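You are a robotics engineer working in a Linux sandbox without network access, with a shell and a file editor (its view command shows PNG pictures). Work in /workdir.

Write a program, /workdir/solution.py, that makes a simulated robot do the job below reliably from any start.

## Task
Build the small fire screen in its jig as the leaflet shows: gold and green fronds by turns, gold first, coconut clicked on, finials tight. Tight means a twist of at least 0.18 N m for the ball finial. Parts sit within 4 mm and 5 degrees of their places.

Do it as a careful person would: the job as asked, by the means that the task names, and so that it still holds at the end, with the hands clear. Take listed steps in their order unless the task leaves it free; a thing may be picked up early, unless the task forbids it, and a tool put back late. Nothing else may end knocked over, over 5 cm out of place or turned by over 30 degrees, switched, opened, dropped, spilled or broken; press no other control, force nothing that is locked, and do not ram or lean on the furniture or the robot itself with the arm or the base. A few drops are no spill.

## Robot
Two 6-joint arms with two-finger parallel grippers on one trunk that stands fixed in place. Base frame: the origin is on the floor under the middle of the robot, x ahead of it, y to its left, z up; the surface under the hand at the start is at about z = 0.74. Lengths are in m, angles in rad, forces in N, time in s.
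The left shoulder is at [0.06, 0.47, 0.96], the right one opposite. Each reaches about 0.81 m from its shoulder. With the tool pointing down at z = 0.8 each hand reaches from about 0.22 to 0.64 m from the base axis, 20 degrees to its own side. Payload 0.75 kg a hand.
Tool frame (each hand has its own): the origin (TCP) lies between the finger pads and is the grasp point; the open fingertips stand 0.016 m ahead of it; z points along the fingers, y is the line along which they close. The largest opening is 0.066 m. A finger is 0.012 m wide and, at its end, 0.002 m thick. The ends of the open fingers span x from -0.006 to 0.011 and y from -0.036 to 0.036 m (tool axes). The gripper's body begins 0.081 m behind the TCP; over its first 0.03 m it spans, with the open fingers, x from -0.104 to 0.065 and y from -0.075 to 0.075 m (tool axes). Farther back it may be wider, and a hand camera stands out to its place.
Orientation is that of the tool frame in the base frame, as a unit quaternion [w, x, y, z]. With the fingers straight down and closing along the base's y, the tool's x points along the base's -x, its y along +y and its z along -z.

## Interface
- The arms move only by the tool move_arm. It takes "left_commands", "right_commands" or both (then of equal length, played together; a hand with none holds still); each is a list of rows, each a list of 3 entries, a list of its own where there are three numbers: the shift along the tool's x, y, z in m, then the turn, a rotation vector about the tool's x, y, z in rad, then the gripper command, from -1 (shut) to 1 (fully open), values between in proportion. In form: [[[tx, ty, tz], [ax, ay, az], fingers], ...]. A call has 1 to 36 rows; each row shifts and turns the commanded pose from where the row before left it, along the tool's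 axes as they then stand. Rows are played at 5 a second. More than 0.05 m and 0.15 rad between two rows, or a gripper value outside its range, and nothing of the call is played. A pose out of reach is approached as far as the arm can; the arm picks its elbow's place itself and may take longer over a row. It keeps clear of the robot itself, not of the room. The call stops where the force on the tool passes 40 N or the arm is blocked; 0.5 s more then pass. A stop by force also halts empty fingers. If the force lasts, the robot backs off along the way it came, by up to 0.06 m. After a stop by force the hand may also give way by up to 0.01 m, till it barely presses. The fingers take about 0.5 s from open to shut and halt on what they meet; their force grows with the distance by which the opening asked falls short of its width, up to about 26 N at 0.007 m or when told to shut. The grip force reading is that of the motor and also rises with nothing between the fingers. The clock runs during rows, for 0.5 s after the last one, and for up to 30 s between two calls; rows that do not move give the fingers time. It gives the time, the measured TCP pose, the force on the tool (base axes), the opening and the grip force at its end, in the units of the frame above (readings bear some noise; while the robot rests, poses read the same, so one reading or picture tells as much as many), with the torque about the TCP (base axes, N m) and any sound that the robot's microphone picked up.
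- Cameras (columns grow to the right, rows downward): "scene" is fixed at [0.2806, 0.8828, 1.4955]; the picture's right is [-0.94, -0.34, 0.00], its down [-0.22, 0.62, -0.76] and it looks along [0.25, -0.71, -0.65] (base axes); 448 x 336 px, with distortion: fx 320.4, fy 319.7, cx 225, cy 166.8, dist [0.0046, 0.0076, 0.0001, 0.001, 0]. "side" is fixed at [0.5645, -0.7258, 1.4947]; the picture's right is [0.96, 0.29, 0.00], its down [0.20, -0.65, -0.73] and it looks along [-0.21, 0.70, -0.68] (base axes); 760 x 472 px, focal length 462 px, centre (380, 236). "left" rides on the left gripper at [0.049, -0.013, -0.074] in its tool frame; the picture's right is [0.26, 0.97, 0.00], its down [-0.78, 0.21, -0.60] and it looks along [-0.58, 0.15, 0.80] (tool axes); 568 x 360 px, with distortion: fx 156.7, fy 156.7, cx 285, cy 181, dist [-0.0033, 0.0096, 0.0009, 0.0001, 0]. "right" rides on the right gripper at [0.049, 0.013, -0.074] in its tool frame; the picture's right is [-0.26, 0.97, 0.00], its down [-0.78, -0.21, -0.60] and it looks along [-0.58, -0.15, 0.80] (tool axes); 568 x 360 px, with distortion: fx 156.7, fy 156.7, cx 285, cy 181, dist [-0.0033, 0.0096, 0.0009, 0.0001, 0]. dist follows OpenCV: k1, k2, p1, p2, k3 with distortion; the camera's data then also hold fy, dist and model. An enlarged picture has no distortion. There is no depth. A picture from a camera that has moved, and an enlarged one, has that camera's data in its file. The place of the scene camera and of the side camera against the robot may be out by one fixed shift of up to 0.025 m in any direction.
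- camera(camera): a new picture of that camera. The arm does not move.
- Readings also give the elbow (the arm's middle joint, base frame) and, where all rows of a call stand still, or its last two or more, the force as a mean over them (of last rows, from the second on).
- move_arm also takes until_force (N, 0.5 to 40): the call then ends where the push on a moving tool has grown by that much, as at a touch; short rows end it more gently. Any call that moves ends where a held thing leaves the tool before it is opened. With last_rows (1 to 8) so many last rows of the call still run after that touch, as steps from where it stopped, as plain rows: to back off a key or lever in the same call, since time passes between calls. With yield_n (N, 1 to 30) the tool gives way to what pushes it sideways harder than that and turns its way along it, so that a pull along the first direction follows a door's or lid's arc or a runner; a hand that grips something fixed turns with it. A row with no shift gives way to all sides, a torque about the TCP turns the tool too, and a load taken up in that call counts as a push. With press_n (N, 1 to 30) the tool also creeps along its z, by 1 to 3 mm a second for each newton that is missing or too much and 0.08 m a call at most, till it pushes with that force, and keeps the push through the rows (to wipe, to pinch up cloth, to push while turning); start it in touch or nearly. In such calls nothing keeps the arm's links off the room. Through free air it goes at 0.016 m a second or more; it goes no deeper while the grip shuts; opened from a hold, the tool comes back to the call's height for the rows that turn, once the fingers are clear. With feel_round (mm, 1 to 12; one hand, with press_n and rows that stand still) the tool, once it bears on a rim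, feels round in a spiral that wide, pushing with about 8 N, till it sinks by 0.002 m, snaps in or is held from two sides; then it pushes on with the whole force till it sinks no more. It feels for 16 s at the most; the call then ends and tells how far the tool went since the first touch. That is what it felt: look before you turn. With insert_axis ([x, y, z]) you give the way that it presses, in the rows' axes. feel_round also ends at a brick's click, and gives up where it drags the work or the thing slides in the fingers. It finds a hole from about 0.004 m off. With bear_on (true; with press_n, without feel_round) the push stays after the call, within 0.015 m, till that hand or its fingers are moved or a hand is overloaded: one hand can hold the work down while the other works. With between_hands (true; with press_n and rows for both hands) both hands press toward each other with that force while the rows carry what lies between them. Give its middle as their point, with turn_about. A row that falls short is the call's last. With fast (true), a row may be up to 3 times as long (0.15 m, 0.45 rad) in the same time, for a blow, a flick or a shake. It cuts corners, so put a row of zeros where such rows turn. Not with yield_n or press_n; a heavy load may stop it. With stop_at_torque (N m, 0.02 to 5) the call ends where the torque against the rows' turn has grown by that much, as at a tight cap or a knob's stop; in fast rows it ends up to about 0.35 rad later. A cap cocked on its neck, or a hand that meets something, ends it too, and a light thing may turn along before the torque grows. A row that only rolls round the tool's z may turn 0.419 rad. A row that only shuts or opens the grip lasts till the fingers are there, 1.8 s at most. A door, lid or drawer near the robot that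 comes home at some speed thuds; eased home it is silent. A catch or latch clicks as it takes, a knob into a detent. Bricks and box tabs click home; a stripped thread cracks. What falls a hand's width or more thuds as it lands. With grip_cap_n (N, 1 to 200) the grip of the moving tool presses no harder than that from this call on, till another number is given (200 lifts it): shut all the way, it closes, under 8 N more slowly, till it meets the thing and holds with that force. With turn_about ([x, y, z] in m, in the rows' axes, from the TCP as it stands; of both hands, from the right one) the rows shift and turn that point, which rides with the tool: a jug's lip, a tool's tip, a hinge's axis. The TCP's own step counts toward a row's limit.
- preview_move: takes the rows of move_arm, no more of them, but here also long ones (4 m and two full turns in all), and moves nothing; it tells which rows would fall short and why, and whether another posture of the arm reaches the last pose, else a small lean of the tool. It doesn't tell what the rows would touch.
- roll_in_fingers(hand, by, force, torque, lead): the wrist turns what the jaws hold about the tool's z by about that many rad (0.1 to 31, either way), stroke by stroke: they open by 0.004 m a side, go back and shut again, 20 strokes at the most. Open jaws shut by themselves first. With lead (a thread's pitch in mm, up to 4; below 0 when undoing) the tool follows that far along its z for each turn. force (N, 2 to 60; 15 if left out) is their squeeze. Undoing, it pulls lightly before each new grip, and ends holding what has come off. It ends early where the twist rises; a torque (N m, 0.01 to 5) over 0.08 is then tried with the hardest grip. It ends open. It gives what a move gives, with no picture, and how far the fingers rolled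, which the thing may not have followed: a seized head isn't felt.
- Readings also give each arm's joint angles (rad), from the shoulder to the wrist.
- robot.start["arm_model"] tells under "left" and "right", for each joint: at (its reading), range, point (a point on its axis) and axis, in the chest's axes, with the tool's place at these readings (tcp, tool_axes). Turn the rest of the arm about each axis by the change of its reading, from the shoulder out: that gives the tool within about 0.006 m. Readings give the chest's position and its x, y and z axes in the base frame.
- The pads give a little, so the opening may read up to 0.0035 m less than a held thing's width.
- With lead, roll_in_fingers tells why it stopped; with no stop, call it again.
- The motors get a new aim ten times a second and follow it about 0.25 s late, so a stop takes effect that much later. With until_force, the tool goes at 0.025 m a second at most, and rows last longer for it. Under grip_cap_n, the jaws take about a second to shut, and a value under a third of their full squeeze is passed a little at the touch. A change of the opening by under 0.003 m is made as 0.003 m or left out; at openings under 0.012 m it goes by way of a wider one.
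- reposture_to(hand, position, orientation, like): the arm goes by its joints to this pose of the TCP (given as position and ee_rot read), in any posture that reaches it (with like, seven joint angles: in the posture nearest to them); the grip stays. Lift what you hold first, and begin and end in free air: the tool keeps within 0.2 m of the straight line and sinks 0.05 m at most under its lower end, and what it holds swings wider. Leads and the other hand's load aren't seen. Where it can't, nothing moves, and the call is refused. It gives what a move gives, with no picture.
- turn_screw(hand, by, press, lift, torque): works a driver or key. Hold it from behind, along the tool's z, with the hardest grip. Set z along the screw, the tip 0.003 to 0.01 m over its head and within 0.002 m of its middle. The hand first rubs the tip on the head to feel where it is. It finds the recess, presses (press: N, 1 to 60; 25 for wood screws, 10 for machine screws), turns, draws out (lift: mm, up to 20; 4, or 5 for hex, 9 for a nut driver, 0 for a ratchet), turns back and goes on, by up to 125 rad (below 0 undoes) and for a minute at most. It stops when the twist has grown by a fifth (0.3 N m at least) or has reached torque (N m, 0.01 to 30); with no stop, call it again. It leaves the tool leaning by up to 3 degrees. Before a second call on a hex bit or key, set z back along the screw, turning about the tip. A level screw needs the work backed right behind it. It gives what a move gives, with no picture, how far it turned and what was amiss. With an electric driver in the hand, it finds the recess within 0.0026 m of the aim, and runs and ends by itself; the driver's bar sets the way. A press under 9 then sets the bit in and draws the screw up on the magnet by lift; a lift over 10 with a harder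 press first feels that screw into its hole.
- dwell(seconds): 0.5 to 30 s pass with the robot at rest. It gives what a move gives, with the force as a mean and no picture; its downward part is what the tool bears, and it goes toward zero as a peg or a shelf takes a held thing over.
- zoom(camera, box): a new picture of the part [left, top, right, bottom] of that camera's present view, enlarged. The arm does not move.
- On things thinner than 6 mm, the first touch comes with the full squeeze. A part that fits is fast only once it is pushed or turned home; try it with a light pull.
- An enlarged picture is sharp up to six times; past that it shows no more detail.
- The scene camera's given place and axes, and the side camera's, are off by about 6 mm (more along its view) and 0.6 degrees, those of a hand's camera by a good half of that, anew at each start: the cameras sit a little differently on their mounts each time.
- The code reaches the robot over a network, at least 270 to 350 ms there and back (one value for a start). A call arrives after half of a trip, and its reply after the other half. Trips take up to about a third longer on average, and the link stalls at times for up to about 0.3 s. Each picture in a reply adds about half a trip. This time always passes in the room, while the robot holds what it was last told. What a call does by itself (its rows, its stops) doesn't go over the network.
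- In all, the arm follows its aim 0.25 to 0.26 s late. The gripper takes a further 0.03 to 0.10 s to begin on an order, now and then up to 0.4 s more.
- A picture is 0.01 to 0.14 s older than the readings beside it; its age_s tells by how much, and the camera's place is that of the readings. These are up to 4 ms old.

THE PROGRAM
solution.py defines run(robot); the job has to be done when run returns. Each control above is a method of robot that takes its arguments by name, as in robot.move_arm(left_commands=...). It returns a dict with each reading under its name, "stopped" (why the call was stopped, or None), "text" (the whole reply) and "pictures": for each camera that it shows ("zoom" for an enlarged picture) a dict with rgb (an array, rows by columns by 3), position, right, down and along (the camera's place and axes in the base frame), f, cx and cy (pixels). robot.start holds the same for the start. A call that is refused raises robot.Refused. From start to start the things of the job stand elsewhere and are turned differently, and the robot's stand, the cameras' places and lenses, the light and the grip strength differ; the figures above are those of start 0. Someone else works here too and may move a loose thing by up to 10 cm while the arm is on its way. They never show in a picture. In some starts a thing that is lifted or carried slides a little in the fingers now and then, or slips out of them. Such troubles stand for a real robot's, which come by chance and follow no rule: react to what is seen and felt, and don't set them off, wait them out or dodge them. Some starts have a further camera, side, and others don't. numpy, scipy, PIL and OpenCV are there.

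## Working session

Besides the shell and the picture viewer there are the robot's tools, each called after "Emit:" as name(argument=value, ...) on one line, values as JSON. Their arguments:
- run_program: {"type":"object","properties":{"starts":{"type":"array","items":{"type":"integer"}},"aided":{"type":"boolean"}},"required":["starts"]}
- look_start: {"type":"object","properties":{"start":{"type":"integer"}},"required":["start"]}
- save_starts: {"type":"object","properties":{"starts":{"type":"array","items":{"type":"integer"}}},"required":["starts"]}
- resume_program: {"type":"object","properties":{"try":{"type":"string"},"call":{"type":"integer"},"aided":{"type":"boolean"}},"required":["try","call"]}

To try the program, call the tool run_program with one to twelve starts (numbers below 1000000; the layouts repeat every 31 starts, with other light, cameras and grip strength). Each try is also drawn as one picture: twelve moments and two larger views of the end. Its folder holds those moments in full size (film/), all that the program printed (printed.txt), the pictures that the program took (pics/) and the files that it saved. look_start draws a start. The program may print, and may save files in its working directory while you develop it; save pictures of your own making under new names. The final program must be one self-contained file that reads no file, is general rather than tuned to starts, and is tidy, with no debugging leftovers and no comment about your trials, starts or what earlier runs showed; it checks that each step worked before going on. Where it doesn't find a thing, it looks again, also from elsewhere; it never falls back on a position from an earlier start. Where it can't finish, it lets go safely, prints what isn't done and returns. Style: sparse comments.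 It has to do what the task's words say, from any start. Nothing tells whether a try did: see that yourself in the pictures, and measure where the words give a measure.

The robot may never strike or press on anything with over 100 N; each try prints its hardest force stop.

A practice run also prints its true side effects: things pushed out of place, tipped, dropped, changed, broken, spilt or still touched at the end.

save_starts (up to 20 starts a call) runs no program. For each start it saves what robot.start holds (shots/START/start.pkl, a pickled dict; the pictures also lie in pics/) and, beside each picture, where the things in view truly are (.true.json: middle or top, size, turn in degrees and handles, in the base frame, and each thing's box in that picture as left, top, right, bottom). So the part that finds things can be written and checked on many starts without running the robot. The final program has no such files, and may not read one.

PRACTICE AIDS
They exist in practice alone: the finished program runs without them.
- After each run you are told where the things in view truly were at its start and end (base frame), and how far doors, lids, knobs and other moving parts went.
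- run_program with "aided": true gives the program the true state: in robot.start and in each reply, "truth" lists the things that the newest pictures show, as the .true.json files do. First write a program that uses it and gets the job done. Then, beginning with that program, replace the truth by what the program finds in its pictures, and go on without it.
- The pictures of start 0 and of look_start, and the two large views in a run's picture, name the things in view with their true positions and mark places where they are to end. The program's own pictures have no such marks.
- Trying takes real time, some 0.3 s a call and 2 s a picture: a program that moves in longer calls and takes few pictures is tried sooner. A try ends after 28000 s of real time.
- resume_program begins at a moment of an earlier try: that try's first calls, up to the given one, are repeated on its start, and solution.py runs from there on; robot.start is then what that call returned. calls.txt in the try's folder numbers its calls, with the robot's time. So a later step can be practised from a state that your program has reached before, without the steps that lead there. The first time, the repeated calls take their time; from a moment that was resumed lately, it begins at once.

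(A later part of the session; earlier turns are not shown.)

```bash
cd /workdir; wc -l src/*.py; cat src/h_kit.py
```

```text
   297 src/a_geom.py
   152 src/b_models.py
   202 src/c_view.py
   145 src/d_fit.py
   179 src/e_arm.py
   288 src/f_scene.py
   416 src/g_plan.py
   176 src/h_kit.py
   120 src/i_motion.py
   183 src/j_sight.py
   273 src/k_fitting.py
   265 src/l_job.py
  2696 total
# ---------------------------------------------------------------- the kit

FROND_KINDS = 'drooping', 'arching', 'rising', 'upright'
SPINDLE_Y, TRUNK_TOP, SPINDLE_TOP, HUB = 29.9, 98.7, 170.4, 8.0


def at(x=0.0, y=0.0, z=0.0, R=np.eye(3)):
    return pose(R, np.array([x, y, z]) * MM)


def about(*azimuths):
    return [a + half for a in azimuths for half in (0, 180)]


def foot_holds():
    return [(at(z=70), 12.8, AROUND, (2, 10), 0), (at(z=83), 12.8, AROUND, (2, 10), 0.4), (at(z=38), 23.8, AROUND, (8,), 0.5),
            *[(at(x, 0, 26), 7.6, (0, 180), (9,), 1) for x in (-30, 30)]]


def rail_holds():
    return [(at(0, y, 12.1, rx(90 * DEG)), 21.8, about(*range(54, 127, 12)), (2, 7), abs(y) / 100) for y in range(-75, 76, 15)]


def trunk_holds():
    flats = about(0, 15, 75, 90, 105, 165)
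    stations = [(0, 8, 2, 22.5), (1.3, 20, 11, 22.2), (7.6, 40, 21, 21.2), (16.6, 60, 28, 20.4), (27.2, 80, 23, 19.4)]
    return [*[(at(0, y, z, rx(-lean * DEG)), width, AROUND, (4, 11), max(40 - z, 0) / 20) for y, z, lean, width in stations],
            (at(z=-16), 10.2, flats, (11,), 2),
            *[(at(0, SPINDLE_Y, z), 7.2, flats, (10,), 2) for z in (108, 125)]]


def frond_holds(kind, side):
    stations = spline(FROND_RIBS[kind], 9)
    rib = stations[:, :3] * (1, side, 1)
    holds = [(at(z=HUB - 1.2), 20.8, about(*range(50, 131, 10)), (10,), 0), (at(z=HUB / 2, R=rx(90 * DEG)), HUB, (0, 180), (8, 13), 2)]
    for k in range(1, 6):
        along = unit(rib[k + 1] - rib[k - 1])
        across = unit(cross(EX, along))
        frame = at(*rib[k], np.column_stack([across, cross(along, across), along]))
        holds.append((frame, 5, (0, 180), (6,), 4 + 0.6 * k))
        holds += [(frame, 2 * stations[k, 3], (90, 270), (11.5, 14), 10)] * (1 < k < 5)
    return holds


def upright_holds():
    return [(at(z=z), 21.6, AROUND, (2,), abs(z - 110) / 200) for z in (50, 90, 130, 180)]


def panel_holds():
    return [(at(x, 0, 198.4), 4.8, (0, 180), (0, 7), abs(x) / 100) for x in (-140, -30, -20, -10, 0, 10, 20, 30, 140)]


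class Seat:
    """A place in the screen: what goes there, on which hosts, and how far it slides down to get there."""
    most_visits, strictness = 3, (1, 1)

    def __init__(self, name, hosts, offset, symmetry, depth):
        self.name, self.hosts, self.offset, self.depth, self.part = name, hosts, offset, depth * MM, None
        self.spins, self.visits = pose(rz(np.arange(symmetry) * 2 * np.pi / symmetry)), 0

    def pose(self, height=0.0):
        ends = [(host.part.pose if host.part else host.pose()) @ self.offset @ shift(z=height) for host in self.hosts]
        if len(ends) == 1:
            return ends[0]
        left, right = (M[:3, 3] for M in ends)
        y = unit(left - right)
        x = unit(cross(y, EZ))
        return pose(np.column_stack([x, y, cross(x, y)]), (left + right) / 2)

    def targets(self):
        return self.pose() @ self.spins

    def approach(self):
        """Moves of the seated part to the poses by which it comes, the nearest first."""
        return np.array([shift(-8 * MM * (len(self.hosts) - 1), 0, self.depth + 10 * MM)])

    def way(self):
        """All moves of the seated part that the hand must be able to make."""
        return np.concatenate([upward(self.depth + 3 * MM), self.approach()])

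    def resumed(self, part):
        """Targets and way for a part that is partway in."""
        return self.pose() @ pose(rz([yaw_of(inv(self.pose()) @ part.pose)])), self.way()

    def misfit(self, M):
        """Height of a pose above the seat, its distance from the seat's axis, and its turn."""
        D = inv(self.pose()) @ M
        turn = tilt_of(D) if len(self.spins) > 2 else norm(rotvec(D @ self.spins)).min()
        return D[2, 3], norm(D[:2, 3] * self.strictness), turn

    def fits(self, M, within=None):
        """Whether a pose is in line with the seat and no higher above it than within, or than pictures can tell."""
        (height, aside, turn), droops = self.misfit(M), 'frond' in self.name
        return height < (within or (3.5 + 2 * droops) * MM) and aside < 3.5 * MM and turn < (11 + 5 * droops) * DEG

    def bears(self, part):
        """Whether a part has been left partway in, and is better pushed on than drawn out."""
        return part.known and isinstance(part.parent, Body) and self.visits < self.most_visits and self.fits(part.pose, self.depth + MM)


class PanelSeat(Seat):
    most_visits, strictness = np.inf, (0.4, 0.8)

    def resumed(self, part):
        return part.pose[None], upward(4 * MM)

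    def targets(self):
        """The panel may lean toward the robot where the arm would not reach otherwise."""
        return np.concatenate([self.pose() @ pose(rx(-lean * DEG)) @ self.spins for lean in range(10)])

    def approach(self):
        """The panel slides in between the left upright and the tree, and then turns into line."""
        pivot = apply(self.pose(), 0.04 * EX)
        turns = [shift(z=self.depth + lift * MM) @ turn_about(yaw * DEG * EZ, pivot) for yaw, lift in ((7, 9), (20, 35))]
        return np.array(turns + [pose(p=rz(20 * DEG) @ EY * d) @ turns[-1] for d in (0.05, 0.12, 0.2, 0.31)])


class FinialSeat(Seat):
    most_visits, strictness = np.inf, (0.6, 0.6)

    def way(self):
        strokes = [turn_about(a * DEG * EZ, self.pose()[:3, 3]) for a in (18, 36, 18, 0, -18, -36)]
        return np.concatenate([super().way(), strokes])


def stock(scene):
    """Adds fixtures and parts to the scene, the racked ones in their places on the racks."""
    def fixture(name, lofts):
        scene.bodies.append(Body(scene.belief, name, Shape(lofts)))
        return scene.bodies[-1]

    def part(name, lofts, weight, holds, rack=None, place=None, sunk=0, stands=False):
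        new = Part(scene.belief, name, Shape(lofts), weight, holds, stands)
        if rack:
            new.put(rack, place, doubt(0.4, 0.3))
            new.found, new.sunk = True, sunk * MM
        scene.bodies.append(new)

    rack = fixture('rail rack', rail_rack_shape())
    scene.jig = fixture('jig', jig_shape())
    part('socketed rail', socketed_rail_shape(), 4.2, rail_holds(), rack, at(45, 0, 35), 33)
    part('plain rail', plain_rail_shape(), 3.1, rail_holds(), rack, at(-45, 0, 35), 33)
    for colour, side, lofts in (('green', -1, green_rack_shape()), ('gold', 1, gold_rack_shape())):
        rack = fixture(colour + ' rack', lofts)
        for kind, (x, z) in enumerate(FROND_POSTS):
            place = at(x, 0, z + 0.4, rx(-side * 2.5 * DEG))
            part(f'{FROND_KINDS[kind]} {colour} frond', frond_shape(kind, side), 0.2, frond_holds(kind, side), rack, place, 13)
    rack = fixture('foot rack', foot_rack_shape())
    for x, y in UPRIGHT_PEGS:
        part('upright', upright_shape(), 2.0, upright_holds(), rack, at(x, y, 18), 22, stands=True)
    part('panel', panel_shape(), 5.8, panel_holds(), fixture('panel rack', panel_rack_shape()), at(z=18), 37)
    fixture('easel', easel_shape())
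    part('trunk', trunk_shape(), 1.4, trunk_holds())
    for _ in range(2):
        part('foot', foot_shape(), 2.4, foot_holds())
    for _ in range(2):
        part('finial', finial_shape(), 0.4, [(at(z=27.6), 26.6, AROUND, (4,), 0)], stands=True)
    part('coconut', coconut_shape(), 0.2, [(at(z=15), 22, AROUND, (6, 11), 0)], stands=True)


def leaflet(jig):
    """The seats in the order of assembly."""
    base = Seat('jig', [], None, 1, 0)
    base.part = jig
    feet = [Seat('foot', [base], at(0, y, 8.6), 2, 22) for y in (160, -160)]
    rail = Seat('socketed rail', feet, at(z=44.2), 1, 50)
    trunk = Seat('trunk', [rail], at(-42.1, -88, 28.8), 1, 27)
    names = [f'{kind} {colour} frond' for kind in FROND_KINDS for colour in ('gold', 'green')] + ['coconut']
    heights = TRUNK_TOP + HUB * np.arange(9)
    tree = [Seat(name, [trunk], at(0, SPINDLE_Y, z), 18 if name == 'coconut' else 1, SPINDLE_TOP - z)
            for name, z in zip(names, heights)]
    uprights = [Seat('upright', [foot], at(z=68.4), 18, 26) for foot in feet]
    panel = PanelSeat('panel', [rail], at(z=22.4, R=rz(90 * DEG)), 2, 20)
    top = Seat('plain rail', uprights, at(z=201.4), 2, 34)
    finials = [FinialSeat('finial', [upright], at(z=227.5), 18, 8) for upright in uprights]
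    return [*feet, rail, trunk, *tree, *uprights, panel, top, *finials]
```

```bash
cd /workdir; cat src/g_plan.py
```

```text
# ---------------------------------------------------------------- planning

BACK_OFF = 45 * MM
PIVOT_TORQUE = np.array([0.3, 0.08, 0.3])  # N m that the pads bear about the tool's axes
ROOM = Shape(room_shape())
FINGER_COVER = Cover(FINGERS[0], lambda X: 3.5 * MM - 0.08 * X[:, 2])
PALM_COVER = Cover(PALM, lambda X: 9 * MM + 0.1 * np.maximum(-0.11 - X[:, 2], 0))
PAD_POINTS = np.array([(2.5 + 0.07 * z + s * (10 - 0.27 * z), 0.092 * (15.5 - z), z)
                       for z in (15, 11, 6, 0, -7, -15, -25, -36, -48) for s in np.linspace(-1, 1, 5)]) * MM
HAND_HULL = np.concatenate([PALM.corners[ConvexHull(PALM.corners).vertices], FINGERS[0].corners[:4]])


class Trouble(Exception):
    """A move could not be planned or did not work out."""


def opening_for(width):
    return np.maximum(width + 11 * MM, 17 * MM)


def hand_balls(opening):
    """Balls round hands of these openings, in the tool's frame."""
    finger = FINGER_COVER.centres + np.multiply.outer(opening, EY / 2)[..., None, :]
    palm = np.broadcast_to(PALM_COVER.centres, finger.shape[:-2] + PALM_COVER.centres.shape)
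    return np.concatenate([finger, finger * (1, -1, 1), palm], -2), np.concatenate([FINGER_COVER.radii] * 2 + [PALM_COVER.radii])


def arm_balls(upper, fore):
    line = np.linspace(0.04, FOREARM, 7)[:, None] * EZ
    return np.concatenate([apply(upper, line[3:]), apply(fore, line)], -2), np.full(11, 0.05)


def gap(solids, X, radii, limit):
    """Least clearance, up to limit, of each set of balls along the first axis."""
    flat, radii = X.reshape(-1, 3), np.broadcast_to(radii, X.shape[:-1]).ravel()
    least, pad = radii + limit, radii.max() + limit
    low, high = flat.min(0) - pad, flat.max(0) + pad
    for shape, M, _ in solids:
        middle, half = apply(M, shape.middle), np.abs(M[:3, :3]) @ shape.half
        if (middle - half < high).all() and (middle + half > low).all():
            i = np.flatnonzero((flat[:, 2] - least < middle[2] + half[2]) & (np.abs(flat[:, 1] - middle[1]) < half[1] + least))
            least[i] = shape.distance(apply(inv(M), flat[i]), least[i])
    return (least - radii).reshape(len(X), -1).min(1)


def hand_gap(solids, T, opening, limit):
    """Least clearance of each open hand over its row of poses, by surface points where its balls come close."""
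    clear, apart = np.full(len(T), limit), pose(p=np.outer(opening, EY / 2))[:, None]
    for cover, M in ((PALM_COVER, T), (FINGER_COVER, T @ apart), (FINGER_COVER, T @ np.diag([1, -1, 1, 1]) @ apart)):
        X = apply(M, cover.centres)
        coarse = gap(solids, X.reshape(-1, 1, 3), np.resize(cover.radii, (X.size // 3, 1)), limit).reshape(X.shape[:-1])
        hopeful = (clear > -3 * MM) & (coarse.min((1, 2)) > -0.013)
        i, j, k = np.nonzero((coarse < 0.6 * limit) & hopeful[:, None, None])
        if len(i):
            coarse[i, j, k] = gap(solids, apply(M[i, j], cover.members[k]), cover.grain, limit)
        clear = np.minimum(clear, coarse.min((1, 2)))
    return clear


def above_table(poses, G):
    """For each grasp and each pose of its part, whether the hand stays off the table."""
    return np.all([(G[:, :3] @ (*X, 1)) @ poses[:, 2, :3].T + poses[:, 2, 3] > TABLE_Z for X in HAND_HULL], 0)


def strain(weight, lever, T):
    """How hard a weight at this lever, given in the tool's frame, twists the pads; 1 is all that they bear."""
    return np.sum((weight * cross(lever, T[..., 2, :3]) / PIVOT_TORQUE) ** 2, -1)


def crowding(clearance):
    return np.where(clearance > 0, 4 * np.exp(-clearance / (2 * MM)), np.inf)


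def elbowing(givers, takers):
    """A rough cost of how close the two hands come, for each pair of grips."""
    axis, girth = np.outer([0.005, -0.04, -0.09], EZ), np.array([0.007, 0.024, 0.04])
    distance = cdist(*(apply(grips.pose, axis).reshape(-1, 3) for grips in (givers, takers)))
    room = (distance.reshape(len(givers), 3, len(takers), 3) / (girth[:, None, None] + girth)).min((1, 3))
    cost = 6 / np.maximum(room, 1) ** 3 + 12 * np.exp(-cdist(givers.point, takers.point) / 0.02)
    return np.where((room > 1) & (givers.arm[:, None] != takers.arm), cost, np.inf)


def soft_least(costs):
    return -np.logaddexp.reduce(-costs, axis=1)


def hands_apart(width, takers, widths):
    """Cost of hands at these poses in the frame of another, which holds something of this width and then backs off."""
    giver = [(shape, shift(y=side * opening / 2, z=-back * BACK_OFF), 0) for shape, side in zip(FINGERS + [PALM], (1, -1, 0))
             for opening, back in ((width, 0), (opening_for(width), 0), (opening_for(width), 0.7))]
    T = np.stack([takers @ shift(z=-k * BACK_OFF) for k in (0, 0.4, 1)], 1)
    return crowding((hand_gap(giver, T, opening_for(widths), 0.016) - 3 * MM) / 2)


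class Station:
    """What it costs each grip to take or leave a part at each of some poses; clearances are checked on demand."""

    def __init__(self, planner, part, grips, poses, way, solids):
        self.planner, self.part, self.grips, self.poses, self.way, self.solids = planner, part, grips, poses, way, solids
        shape = len(grips), len(poses)
        self.cost, self.q, self.checked = np.full(shape, np.inf), np.zeros(shape + (6,)), np.zeros(shape, bool)
        wrists = np.swapaxes(apply(poses, grips.pose[:, :3, 3] - HAND * grips.pose[:, :3, 2]), 0, 1)
        above, mark = above_table(poses, grips.pose), np.zeros(shape)
        for k, arm in enumerate(planner.arms):
            g, i = np.nonzero((grips.arm == k)[:, None] & (norm(wrists - arm.shoulder) < 0.61) & above)
            T = poses[i] @ grips.pose[g]
            lever = ((part.balance - grips.point[g])[:, None] @ grips.pose[g, :3, :3])[:, 0]
            mark[g, i] = np.sum(T * np.sqrt(np.arange(2, 18)).reshape(4, 4), (1, 2)) + k
            for bend in (1, -1):
                q = arm.solve(T, bend)
                j = np.flatnonzero(leeway(q) > 0.04)
                others = arm.solve(self.sweep(T[j])[:, 3:], bend)
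                free = np.minimum(leeway(q[j]), leeway(others).min(1))
                swing = np.abs(np.diff(np.insert(others, 1, q[j], 1), axis=1)).max((1, 2))
                cost = 3 * np.exp(-free / 0.12) + swing ** 2 + 0.05 * np.abs(q[j][:, [3, 5]]).sum(1) + (bend < 0)
                cost += 3 * strain(part.weight, lever[j], T[j])
                cost += 3 * np.clip(shoulder_load(q[j], part.weight, lever[j]) - LIFT_LIMIT + 0.4, 0, 0.8)
                better = (free > 0.04) & (swing < 1.3) & (cost < self.cost[g[j], i[j]])
                j = j[better]
                self.cost[g[j], i[j]], self.q[g[j], i[j]] = cost[better], q[j]
        self.twin = np.unique(mark.round(8), return_inverse=True)[1].reshape(shape)

    def sweep(self, T):
        """Tool poses: at the part, three on the way back from it, then along the part's way."""
        backs = [T @ shift(z=-k * BACK_OFF) for k in (0, 0.25, 0.6, 1)]
        return np.stack(backs + [step @ T for step in self.way], 1)

    def check(self, g, i):
        """Adds the cost of tight clearances, also to entries with the same tool pose; true if the first had it already."""
        done, new = self.checked[g[0], i[0]], ~self.checked[g, i] & np.isfinite(self.cost[g, i])
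        if new.any():
            twins, first = np.unique(self.twin[g[new], i[new]], return_index=True)
            g, i = g[new][first], i[new][first]
            grips, extra = self.grips[g], np.zeros(self.twin.max() + 1)
            clear = hand_gap(self.solids, self.sweep(self.poses[i] @ grips.pose), grips.width + 7 * MM, 0.011)
            for k, arm in enumerate(self.planner.arms):
                j = grips.arm == k
                if j.any():
                    clear[j] = np.minimum(clear[j], gap(self.solids, *arm_balls(*arm.links(self.q[g[j], i[j]])[:2]), 0.012))
            itself, pads = [(self.part.shape, np.eye(4), 0)], PAD_POINTS + np.outer(grips.width, EY / 2)[:, None]
            own = hand_gap(itself, self.sweep(grips.pose)[:, :4], opening_for(grips.width), 0.004)
            berth = self.part.cocks * np.clip(0.2 * (-2 * MM - PAD_POINTS[:, 2]), 0, 4 * MM)
            pinch = gap(itself, apply(grips.pose, np.concatenate([pads, pads * (1, -1, 1)], 1)), np.tile(berth, 2), 0.001)
            extra[twins] = crowding(0.7 * (clear + self.planner.daring))
            extra[twins] += np.where(grips.taken, 0, np.where(pinch > -0.7 * MM, crowding(own) - 0.5, np.inf))
            self.cost += extra[self.twin]
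            self.checked |= extra[self.twin] > 0
        return done

    def guarded(self, doubt):
        return self.cost + doubt * ~self.checked

    def best(self, g):
        return g, self.cost[g].argmin(-1)

    def variety(self, count, bias=0):
        """Some good grips that differ from each other."""
        bias = bias + self.grips.cost + 1.5 * np.log(self.planner.rng.random(len(self.grips)))
        for _ in range(25):
            total = bias + self.cost.min(1)
            g, i = self.best(np.argsort(total)[:min(count, np.isfinite(total).sum())])
            new = ~self.checked[g, i]
            if not new.any():
                break
            self.check(g[new], i[new])
        return g[self.checked[g, i] & np.isfinite(self.cost[g, i])]


class Leg:
    """One grip on a part, from where it is taken to where it is left."""

    def __init__(self, kind, source, g, goal, h, i):
        self.kind, self.grip, self.arm = kind, goal.grips[h], goal.planner.arms[goal.grips.arm[h]]
        self.q_from, self.way_out = source.q[g], source.way
        self.q_to, self.target, self.way_in = goal.q[h, i], goal.poses[i], goal.way


def upward(height):
    return pose(p=np.outer(np.linspace(0, height, int(height / 0.03) + 2)[1:], EZ))


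class Planner:
    def __init__(self, scene, arms):
        self.scene, self.arms, self.rng, self.daring = scene, arms, scene.rng, 0.0

    def solids(self, *left_out):
        return as_solids([b for b in self.scene.known() if b not in left_out]) + [(ROOM, np.eye(4), 0)]

    def grips(self, part):
        """The part's grasps for either arm; for a held part, the first is the grip that it is in."""
        tables = [Rows(**vars(part.grasps), arm=np.full(len(part.grasps), k), taken=np.zeros(len(part.grasps), bool))
                  for k in range(2)]
        grips = Rows.join([tables[0][:1]] + tables)
        for k, arm in enumerate(self.arms):
            if arm.held is part:
                grips.pose[0], grips.width[0], grips.arm[0], grips.taken[0] = inv(part.local), arm.grip.width, k, True
                grips.point[0], grips.cost[0] = apply(inv(part.local) @ inv(arm.grip.pose), arm.grip.point), 0
        for G in part.shunned:
            D = inv(G) @ grips.pose[1:]
            grips.cost[1:] += 3 * np.exp(-norm(rotvec(D)) / 0.4 - norm(D[:, :3, 3]) / 0.02)
        return grips

    def opening(self, part, T, width):
        """As wide an opening as there is room for round a part."""
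        openings, poses = np.linspace(opening_for(width), width + 7 * MM, 3), [T @ shift(z=-k * BACK_OFF) for k in (0, 0.3)]
        clear = hand_gap(self.solids(part), np.array([poses] * 3), openings, 0.009)
        return openings[np.argmax(np.minimum(clear, (openings - width) / 2) + 0.1 * openings)]

    def way_out(self, part, solids):
        """Shifts that lift a part clear; one that lies under something is first drawn sideways."""
        if part.parent is not self.scene.ground:
            return upward(part.sunk + 12 * MM)
        X = apply(part.pose, part.shape.surface(300)[0])
        sideways = [0 * EZ] + [rz(a) @ EX * d for d in (0.015, 0.03, 0.05, 0.08) for a in np.arange(12) * np.pi / 6]
        ways = np.array([[*np.linspace(h * EZ, h * EZ + s, 5), *np.linspace(h * EZ + s, 0.07 * EZ + s, 7)[1:]]
                         for s in sideways for h in (0.004, 0.012, 0.024)])
        if gap(solids, X + ways[0][:, None], 0, 0.004).min() > 2 * MM:
            return upward(0.03)
        clear = gap(solids, X[::2] + ways.reshape(-1, 1, 3), 0, 0.004).reshape(len(ways), -1)
        return pose(p=ways[np.argmin(np.sum((0.004 - clear) ** 2, 1) + 3e-4 * norm(ways[:, -1, :2]))][::2])

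    def free_poses(self, part, coming, count=200):
        """Resting poses on open stretches of the table, the jig and the racks."""
        jig, rng = self.scene.jig, self.rng
        M = part.resting_poses(rng, 4000)
        M = M[part.rests_well(M)]
        M[:, :2, 3] = jig.pose[:2, 3] + rng.triangular((-0.3, -0.6), (-0.2, -0.1), (0.15, 0.6), (len(M), 2))
        M[:, :2, 3] -= M[:, :2, :3] @ part.shape.middle
        X = apply(M, part.dots)
        local, floor = apply(inv(jig.pose), X), np.full(len(M), TABLE_Z)
        inside = ((local[..., 0] > -0.26) & (np.abs(local[..., 1]) < 0.6)).all(1)
        for board in self.scene.known():
            if board is jig or 'rack' in board.name:
                local, low, high = apply(inv(board.pose), X)[..., :2], board.shape.low[0], board.shape.high[0]
                floor[((local > low[:2] + 5 * MM) & (local < high[:2] - 5 * MM)).all((1, 2))] += high[2]
        M[:, 2, 3] = floor - (M[:, 2, :3] @ part.shape.corners.T).min(1)
        X = apply(M, part.dots)
        raised = np.concatenate([X[..., :2], np.maximum(X[..., 2:], floor[:, None, None] + 0.018)], -1)
        clear = np.minimum(gap(self.solids(part), raised, 0, 0.02), gap(coming, X, 0.04, 0.02))
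        return M[inside & (clear > 0.015)][:count]

    def meeting_poses(self, part, count=500):
        """Poses between the arms; a part that is already held there comes first."""
        middle = self.rng.uniform((0.25, -0.15, 0.95), (0.45, 0.2, 1.2), (count, 3))
        poses = pose(Rotation.random(count, self.rng).as_matrix(), middle) @ pose(p=-part.balance)
        if norm(middle - part.middle).min() < 0.06 and any(arm.held is part for arm in self.arms):
            poses[0] = part.pose
        return poses

    def relay(self, kind, source, goal, poses):
        """The cheapest two legs by way of one of the poses: handed over there, or laid down and taken anew."""
        grips, handed = source.grips, kind == 'hand over'
        bar = np.where(above_table(poses[:60], grips.pose).any(1), 0, np.inf)
        a = source.variety(50, bar)
        b = goal.variety(100, soft_least(elbowing(grips, grips[a])) if handed else bar)
        if min(len(a), len(b)) == 0:
            return np.inf, []
        middle = Station(self, source.part, grips[np.concatenate([a, b])], poses, upward(0.025), goal.solids)
        pair = (grips.cost + source.cost.min(1))[a, None] + (grips.cost + goal.cost.min(1))[b]
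        between, doubtful = inv(grips.pose[a])[:, None] @ grips.pose[b], np.full(pair.shape, handed)
        if handed:
            middle.cost[:, 1:] += 3 * np.allclose(poses[0], source.part.pose)
            pair += elbowing(grips[a], grips[b])
        for k in range(30):
            cost = middle.guarded(0.03 * k * k).astype(np.float32)
            total = np.float32(pair + 0.03 * k * k * doubtful)[..., None] + cost[:len(a), None] + cost[len(a):]
            total = total.reshape(-1, len(poses))
            best, i = np.argsort(total.min(1))[:25], np.argsort(total.min(0))[:25]
            best, i = np.append(best, total[:, i].argmin(0)), np.append(total[best].argmin(1), i)
            g, h = np.unravel_index(best, pair.shape)
            if np.isinf(total[best[0], i[0]]):
                break
            settled = middle.check(g, i) & middle.check(h + len(a), i) & ~doubtful[g[0], h[0]]
            for width in set(grips.width[a[g[doubtful[g, h]]]]):
                j = doubtful[g, h] & (grips.width[a[g]] == width)
                pair[g[j], h[j]] += hands_apart(width, between[g[j], h[j]], grips.width[b[h[j]]])
            doubtful[g, h] = False
            if settled:
                first = Leg(kind, source, source.best(a[g[0]]), middle, g[0], i[0])
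                second = Leg('fit', middle, (h[0] + len(a), i[0]), goal, *goal.best(b[h[0]]))
                if not handed or self.arms_apart(first, second):
                    return total[best[0], i[0]] + (4 if handed else source.part.laying_cost), [first, second]
                middle.cost[:, i[0]] += 1
        return np.inf, []

    def detour(self, source, goal, spots):
        """A first step where two legs do not suffice: the part is laid down in the open or passed to the other hand."""
        part, grips = source.part, source.grips
        if np.isfinite(part.laying_cost):
            cost, legs = self.relay('lay down', source, source, spots)
        else:
            anywhere, ends = Station(self, part, grips, self.meeting_poses(part, 20), upward(0.01), source.solids), goal.variety(30)
            anywhere.cost += soft_least(elbowing(grips, grips[ends]) + (grips.cost + goal.cost.min(1))[ends])[:, None]
            cost, legs = self.relay('hand over', source, anywhere, self.meeting_poses(part))
        for leg in legs[1:]:
            leg.kind = 'keep'
        return cost + 15, legs

    def arms_apart(self, first, second):
        giver, taker = first.arm.links(first.q_to), second.arm.links(second.q_from)
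        return all(gap([(LINK, one[1], 0), (PALM, one[2], 0)], *arm_balls(other[0][None], other[1][None]), 0.05) > 0.04
                   for one, other in ((giver, taker), (taker, giver)))

    def source(self, part, solids, lifting=True):
        grips = self.grips(part)
        held = grips.taken[0]
        way = self.way_out(part, solids) if lifting and not held else upward(4 * MM)
        source = Station(self, part, grips, part.pose[None], way, solids)
        if held:
            source.cost[:, 0], source.checked[:] = np.where(grips.taken, 0, np.inf), True
        elif part.cocks and lifting and isinstance(part.parent, Body):
            source.cost[norm(grips.point[:, :2]) > 0.015] += 100 if part.shunned else 20  # lifted by its blade, it tends to lock
        return source

    def aside(self, part, coming):
        """The legs of laying a part down away from the coming solids."""
        source = self.source(part, self.solids(part))
        legs = self.detour(source, source, self.free_poses(part, coming))[1]
        note('aside', part.name, [describe(leg) for leg in legs[:1]], [leg.target[:3, 3] for leg in legs[:1]])  #dev
        return legs

    def legs(self, part, seat, coming=()):
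        """Cost and legs of bringing a part to a seat past the coming solids."""
        targets, way = seat.resumed(part) if seat.bears(part) else (seat.targets(), seat.way())
        source = self.source(part, [*self.solids(part), *coming], not seat.bears(part))
        grips, plans = source.grips, [(np.inf, [])]
        goal = Station(self, part, grips, targets, way, source.solids)
        goal.cost += tilt_of(inv(targets[0]) @ targets) / DEG
        for _ in range(40):
            total = grips.cost + source.cost.min(1) + goal.cost.min(1)
            g = np.argsort(total)[:min(50, np.isfinite(total).sum())]
            if len(g) == 0:
                break
            if source.check(*source.best(g)) & goal.check(*goal.best(g)):
                plans.append((total[g[0]], [Leg('fit', source, source.best(g[0]), goal, *goal.best(g[0]))]))
                break
        if plans[-1][0] > (60 if part.weight > 3 else 9) and not seat.bears(part):
            spots = self.free_poses(part, coming)
            plans.append(self.relay('hand over', source, goal, self.meeting_poses(part)))
            if min(cost for cost, _ in plans) > part.laying_cost + 4 < np.inf:
                plans.append(self.relay('lay down', source, goal, spots))
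            if min(cost for cost, _ in plans) > 80 and np.isfinite(goal.cost).any():
                plans.append(self.detour(source, goal, spots))
        note('plan', part.name, np.array([c for c, _ in plans[1:]]), [describe(leg) for leg in min(plans, key=lambda plan: plan[0])[1]])  #dev
        return min(plans, key=lambda plan: plan[0])

    def route(self, arm, goal, opening):
        """Corners of a clear path in joint space; the wrist straightens only in free air, as a move of its own."""
        other = self.arms[1 - self.arms.index(arm)]
        solids = self.solids(arm.held) + as_solids(other.solids)
        X, radii = hand_balls(opening)
        carried = len(X)
        if arm.held:
            X, radii = np.concatenate([X, apply(arm.held.local, arm.held.cover.centres)]), np.concatenate([radii, arm.held.cover.radii])

        def twist(q):
            held = arm.held
            return strain(held.weight, held.local[:3, :3] @ (held.balance - arm.grip.point), arm.links(q)[2]) if held else 0 * q[:, 0]

        def clearance(q):
            upper, fore, tool = arm.links(q)
            Y, (limbs, thickness) = apply(tool, X), arm_balls(upper, fore)
            clear = gap(solids, np.concatenate([Y, limbs], 1), np.concatenate([radii, thickness]), 0.02)
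            own = np.concatenate([apply(inv(upper), Y), apply(inv(fore), Y[:, carried:])], 1)
            return np.minimum(clear, gap([(LINK, np.eye(4), 0)], own, 0, 0.02))

        def sweep(a, b):
            return norm(apply(arm.links(a)[2], X[::6]) - apply(arm.links(b)[2], X[::6])).max(-1)

        def passable(q):
            wanted = np.min([c - 1.5 * MM + 0.08 * sweep(q, end) for c, end in zip(tight, ends)], 0)
            return (clearance(q) > np.minimum(wanted, 0.016)) & (twist(q) < twist(ends).max() + 1.5)

        def open_edge(a, b):
            line = np.linspace(a, b, 5)
            line = np.linspace(a, b, int(4 * sweep(line[1:], line[:-1]).max() / 0.015) + 4)[1:-1]
            return passable(line[1::5]).all() and passable(line).all()

        ends = np.array([arm.q, goal])
        tight, rng = clearance(ends), self.rng
        if arm.q[4] * goal[4] > 0 and open_edge(*ends):
            return list(ends)
        for count in (24, 60, 120):
            side = rng.integers(2, size=count)
            moves = rng.uniform((-0.7, -0.5, 0), (0.3, 0.5, 1), (count, 3)) * rng.uniform(0.03, 0.3, (count, 1))
            side[:8], moves[:8] = [0, 1] * 4, np.outer(np.repeat([0.03, 0.07, 0.13, 0.22], 2), EZ)
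            share = np.where(np.arange(count) < 0.7 * count, side, rng.random(count))
            along = np.array([blend(*arm.links(ends)[2], t) for t in share])
            raised = arm.solve(pose(p=moves) @ along, np.sign(ends[side, 4]))
            mix = rng.random((count, 1)) + 0.25 * rng.normal(size=(count, 6))
            between = mix * ends[0] + (1 - mix) * ends[1] + rng.normal(size=(count, 6)) * count / 200
            between[:, 1:3] += rng.uniform((-0.9, 0), (-0.1, 0.6), (count, 2))
            flips = between[:count // 3 * (arm.q[4] * goal[4] < 0)] * (1, 1, 1, 1, 0, 1)
            nodes = np.concatenate([raised, between] + [flips + (0, 0, 0, 0, bend, 0) for bend in (0.25, -0.25)])
            nodes = np.concatenate([ends, nodes[(leeway(nodes) > 0.03) & passable(nodes)]])
            change = np.abs(nodes[:, None] - nodes)
            length = norm(change * (2, 2, 2, 1, 1, 0.7)) + 0.2
            length[(np.outer(nodes[:, 4], nodes[:, 4]) < 0) & (np.delete(change, 4, -1).max(-1) > 0)] = np.inf
            length += 50 * (arm.overloaded(nodes) & (nodes[:, 1, None] < nodes[:, 1]))
            cleared = set()
            for _ in range(3 * count):
                distance, before = dijkstra(length, indices=1, return_predecessors=True)
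                if np.isinf(distance[0]):
                    break
                path = [0]
                while path[-1] != 1:
                    path.append(before[path[-1]])
                for i, j in zip(path, path[1:]):
                    if (i, j) not in cleared and not open_edge(nodes[i], nodes[j]):
                        length[i, j] = length[j, i] = np.inf
                        length[[i, j]] += 0.15
                        break
                    cleared.add((i, j))
                else:
                    return list(nodes[path])
        raise Trouble(f'no clear path for the {arm.name} arm')
```

```bash
cd /workdir; cat src/l_job.py
```

```text
# ---------------------------------------------------------------- the job

ATTEMPTS = 12
ELBOW_ROOM = Shape([rod(OTHER, 170, 0, 300)])


class Job:
    def __init__(self, robot):
        self.scene = Scene()
        self.arms = [Arm(self.scene.belief, name, robot.start) for name in ('left', 'right')]
        stock(self.scene)
        self.seats, self.planner = leaflet(self.scene.jig), Planner(self.scene, self.arms)
        self.motion = Motion(robot, self.planner)
        self.sight, self.jig_clear = Sight(robot, self.scene, self.motion), False

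    def holder(self, part):
        return next((arm for arm in self.arms if arm.held is part), None)

    def seat(self, name):
        return next(seat for seat in self.seats if seat.name == name)

    def loose(self, name=None):
        fitted = [seat.part for seat in self.seats]
        return [b for b in self.scene.bodies if isinstance(b, Part) and b not in fitted and name in (None, b.name)]

    def coming(self, seats):
        """The solids that will fill these seats."""
        shapes = {b.name: b.shape for b in self.scene.bodies}
        return [(shapes[seat.name], seat.pose(), 0) for seat in seats if not seat.part]

    def require(self, part, *arguments):
        if not self.sight.check(part, *arguments):
            part.found = False
            raise Trouble(f'the {part.name} is not where it was expected')

    def reach_for(self, part, leg):
        arm, motion, G, planned = leg.arm, self.motion, leg.grip.pose, part.pose
        opening = self.planner.opening(part, planned @ G, leg.grip.width)
        motion.travel(arm, planned @ G @ shift(z=-BACK_OFF), leg.q_from[4], opening)
        self.require(part, (1.5, 1.5))
        T = part.pose @ G
        distance, angle = apart(planned @ G, T)
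        if distance > 6 * MM or angle > 8 * DEG:
            raise Trouble(f'the {part.name} has moved')
        motion.glide(arm, [T @ shift(z=-0.75 * BACK_OFF), T @ shift(z=-3 * MM), T])
        motion.home_in(arm, lambda: T)

    def take(self, part, leg, lifting):
        arm, motion, grip = leg.arm, self.motion, leg.grip
        other, host, place = self.arms[1 - self.arms.index(arm)], part.parent, part.local
        handed = other.held is part
        if not handed:
            motion.park(other)
        self.reach_for(part, leg)
        gentle = part.cocks and isinstance(host, Body) and lifting and grip.width > 0.02
        motion.set_fingers(arm, 0, 8 if gentle else FULL_GRIP)
        note('grip', part.name, round(arm.width * 1e3, 1), round(grip.width * 1e3, 1))  #dev
        if not -4.5 * MM < arm.width - grip.width < 2.5 * MM:
            motion.set_fingers(arm, opening_for(max(arm.width, grip.width)))
            motion.glide(arm, [arm.tool.pose @ shift(z=-BACK_OFF)])
            part.shunned.append(grip.pose)
            raise Trouble(f'the fingers missed the {part.name}')
        part.attach(arm.tool, doubt(1, 1, grip.pose))
        if handed:
            self.let_go(other, part)
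        arm.held, arm.grip = part, grip
        if lifting and not handed:
            self.lift(part, leg, host, place)
        if gentle:
            motion.set_fingers(arm, 0)
        motion.park(other)

    def lift(self, part, leg, host, place):
        """Draws a part clear of its host, and puts it back if it does not come free."""
        arm, T, hosts = leg.arm, leg.arm.tool.pose, [host] * isinstance(host, Body)
        start = pose(rz(yaw_of(part.pose)), part.pose[:3, 3]) if hosts and part.cocks else part.pose
        part.last_rest = (host, place) if hosts else None
        for way in (leg.way_out, shift(z=6 * MM) @ leg.way_out[-1:]):
            self.motion.glide(arm, way @ start @ inv(part.local), 0.005 if hosts else 0.008, push=2 * len(hosts))
            part.found = self.sight.check(part, (3, 2), 2, hosts)
            if host in self.sight.doubted:
                break
            if not part.found:
                raise Trouble(f'the {part.name} is not seen in the fingers')
            if gap(as_solids(hosts), apply(part.pose, part.shape.corners)[None], 0, 0.01)[0] > 3 * MM:
                return
        self.motion.glide(arm, [T], 0.005)
        part.put(host, place, doubt(1, 0.7))
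        part.shunned.append(leg.grip.pose)
        self.let_go(arm, part)
        raise Trouble(f'the {part.name} sticks to the {host.name}')

    def let_go(self, arm, part):
        arm.held = None
        self.motion.set_fingers(arm, self.planner.opening(part, arm.tool.pose, arm.grip.width))
        self.motion.glide(arm, [arm.tool.pose @ shift(z=-BACK_OFF)])

    def lay_down(self, part, leg):
        arm, motion = leg.arm, self.motion
        motion.travel(arm, leg.way_in[-1] @ leg.target @ inv(part.local), leg.q_to[4])
        self.require(part, (1.5, 1))
        T = leg.target @ inv(part.local)
        motion.glide(arm, [shift(z=8 * MM) @ T, shift(z=-MM) @ T], 0.005)
        part.attach(self.scene.ground, doubt(4, 3, shift(*part.balance)))
        part.laying_cost += 3
        self.let_go(arm, part)
        self.require(part, (2, 2))

    def carry(self, part, seat, legs):
        begun = seat is not None and seat.bears(part)
        for leg in legs:
            if leg.arm.held is not part:
                self.take(part, leg, not begun)
            if leg.kind == 'lay down':
                return self.lay_down(part, leg)
            if leg.kind == 'hand over':
                self.motion.travel(leg.arm, leg.target @ inv(part.local), leg.q_to[4])
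            if leg.kind == 'fit':
                FITTINGS.get(seat.name, Fitting)(self, seat, leg).run(begun)
                seat.part = part

    def regain(self, part):
        """Looks for a part in the fingers or on its last host, then anywhere."""
        last = part.middle
        if part.parent is self.scene.ground and part.last_rest:
            part.put(*part.last_rest, doubt(1, 1))
        if self.holder(part) or isinstance(part.parent, Body):
            self.motion.park(*self.arms)
            part.found = True
            part.found = part.known and self.sight.check(part, (3, 2), 3)
        if not part.found and self.holder(part):
            raise Trouble(f'the {part.name} is not seen in the fingers')
        if not part.found:
            self.sight.hunt(part, np.append(last[:2], TABLE_Z))

    def review(self):
        """Looks again at the racks and fitted parts that a picture has cast doubt on."""
        for body in [b for b in self.scene.bodies if b in self.sight.doubted]:
            seat = next((s for s in self.seats if s.part is body), None)
            self.motion.park(*self.arms)
            note('review', body.name)  #dev
            if not isinstance(body, Part):
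                self.sight.relocate(body)
            elif not self.sight.check(body, (2, 2), 3):
                body.found = False
            if seat and not (body.found and seat.fits(body.pose)):
                seat.part = None
        self.sight.doubted.clear()

    def dare_more(self):
        self.planner.daring = min(self.planner.daring + MM, 3 * MM)

    def set_aside(self, part, coming):
        legs = self.planner.aside(part, coming)
        if not legs:
            self.dare_more()
            raise Trouble(f'no grip moves the {part.name} aside')
        self.carry(part, None, legs)

    def clear_jig(self):
        """Lays the trunk aside if feet and rail would cover it."""
        seat, coming = self.seats[3], self.coming(self.seats[:3])
        trunk = next(b for b in self.scene.bodies if b.name == seat.name)
        if not trunk.known:
            self.regain(trunk)
        clear = 0 if self.holder(trunk) else gap(coming, apply(trunk.pose, trunk.dots)[None], 0, 0.06)[0]
        self.jig_clear = clear > 0.05 or clear > 8 * MM and self.planner.legs(trunk, seat, coming)[0] < 14
        if not self.jig_clear:
            self.set_aside(trunk, coming)

    def unblock(self, part):
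        """Moves the nearest loose neighbour away from a part that no grip reaches."""
        def distance(other):
            return norm((other.middle - part.middle)[:2])
        near = [b for b in self.loose() if b is not part and b.known and b.laying_cost < np.inf and distance(b) < 0.17]
        if near:
            self.planner.daring = 0.0
            self.set_aside(min(near, key=distance), [(ELBOW_ROOM, shift(*part.middle[:2], TABLE_Z), 0), *self.coming(self.seats)])

    def fill(self, seat):
        """Plans and carries out the way of the part that is easiest to bring to a seat."""
        parts = self.loose(seat.name)
        for arm in self.arms:
            if arm.held and arm.held not in parts:
                self.set_aside(arm.held, self.coming(self.seats))
        parts = [b for b in parts if self.holder(b)] or [b for b in parts if seat.bears(b)] or parts
        for part in parts:
            if not part.known:
                self.regain(part)
        _, legs, part = min([(*self.planner.legs(part, seat), part) for part in parts], key=lambda plan: plan[0])
        if not legs and self.planner.daring > 1.5 * MM and not self.holder(part):
            self.unblock(part)
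        if not legs or legs[-1].kind == 'keep':
            self.dare_more()
        if not legs:
            raise Trouble(f'no grip brings the {seat.name} to its place')
        self.carry(part, seat, legs)

    def next_seat(self):
        return next((seat for seat in self.seats if not seat.part), None)

    def step(self, seat):
        if self.sight.doubted:
            self.review()
        elif not self.jig_clear:
            self.clear_jig()
        else:
            self.fill(seat)
            if not self.next_seat():
                self.motion.park(*self.arms)
                self.sight.inspect([s.part for s in self.seats])
                self.review()

    def build(self):
        self.sight.survey()
        checkpoint('survey')  #dev
        self.assemble()

    def assemble(self):
        attempts = Counter()
        while seat := self.next_seat():
            stage = seat, self.jig_clear
            attempts[stage] += 1
            if attempts[stage] == 1:
                self.planner.daring = 0.0
            try:
                self.step(seat)
            except Trouble as trouble:
                note('TROUBLE', trouble)  #dev
                print(trouble)
            checkpoint(seat.name if seat.part else '')  #dev
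            if attempts[stage] >= ATTEMPTS and not seat.part:
                raise Trouble(f'giving up on the {seat.name}')

    def put_away(self, arm):
        """Lays down what a hand holds; if no good spot is found, it is lowered till it touches."""
        part = arm.held
        part.laying_cost, part.found = 0, True
        with suppress(Trouble):
            self.set_aside(part, [])
        if arm.held:
            height = apply(part.pose, part.shape.corners)[:, 2].min() - TABLE_Z
            with suppress(Trouble):
                self.motion.glide(arm, [shift(z=-height) @ arm.tool.pose], 0.005, until_force=12)
            part.attach(self.scene.ground, 0)
            self.let_go(arm, part)

    def wind_up(self):
        for arm in self.arms:
            with suppress(Trouble):
                if arm.held:
                    self.put_away(arm)
            with suppress(Trouble):
                self.motion.park(arm)
        missing = [seat.name for seat in self.seats if not seat.part]
        print('Not done: ' + ', '.join(missing) if missing else 'The fire screen is built.')


def run(robot):
    job = Job(robot)
    try:
        job.build()
    except Trouble as trouble:
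        print(trouble)
    job.wind_up()
```

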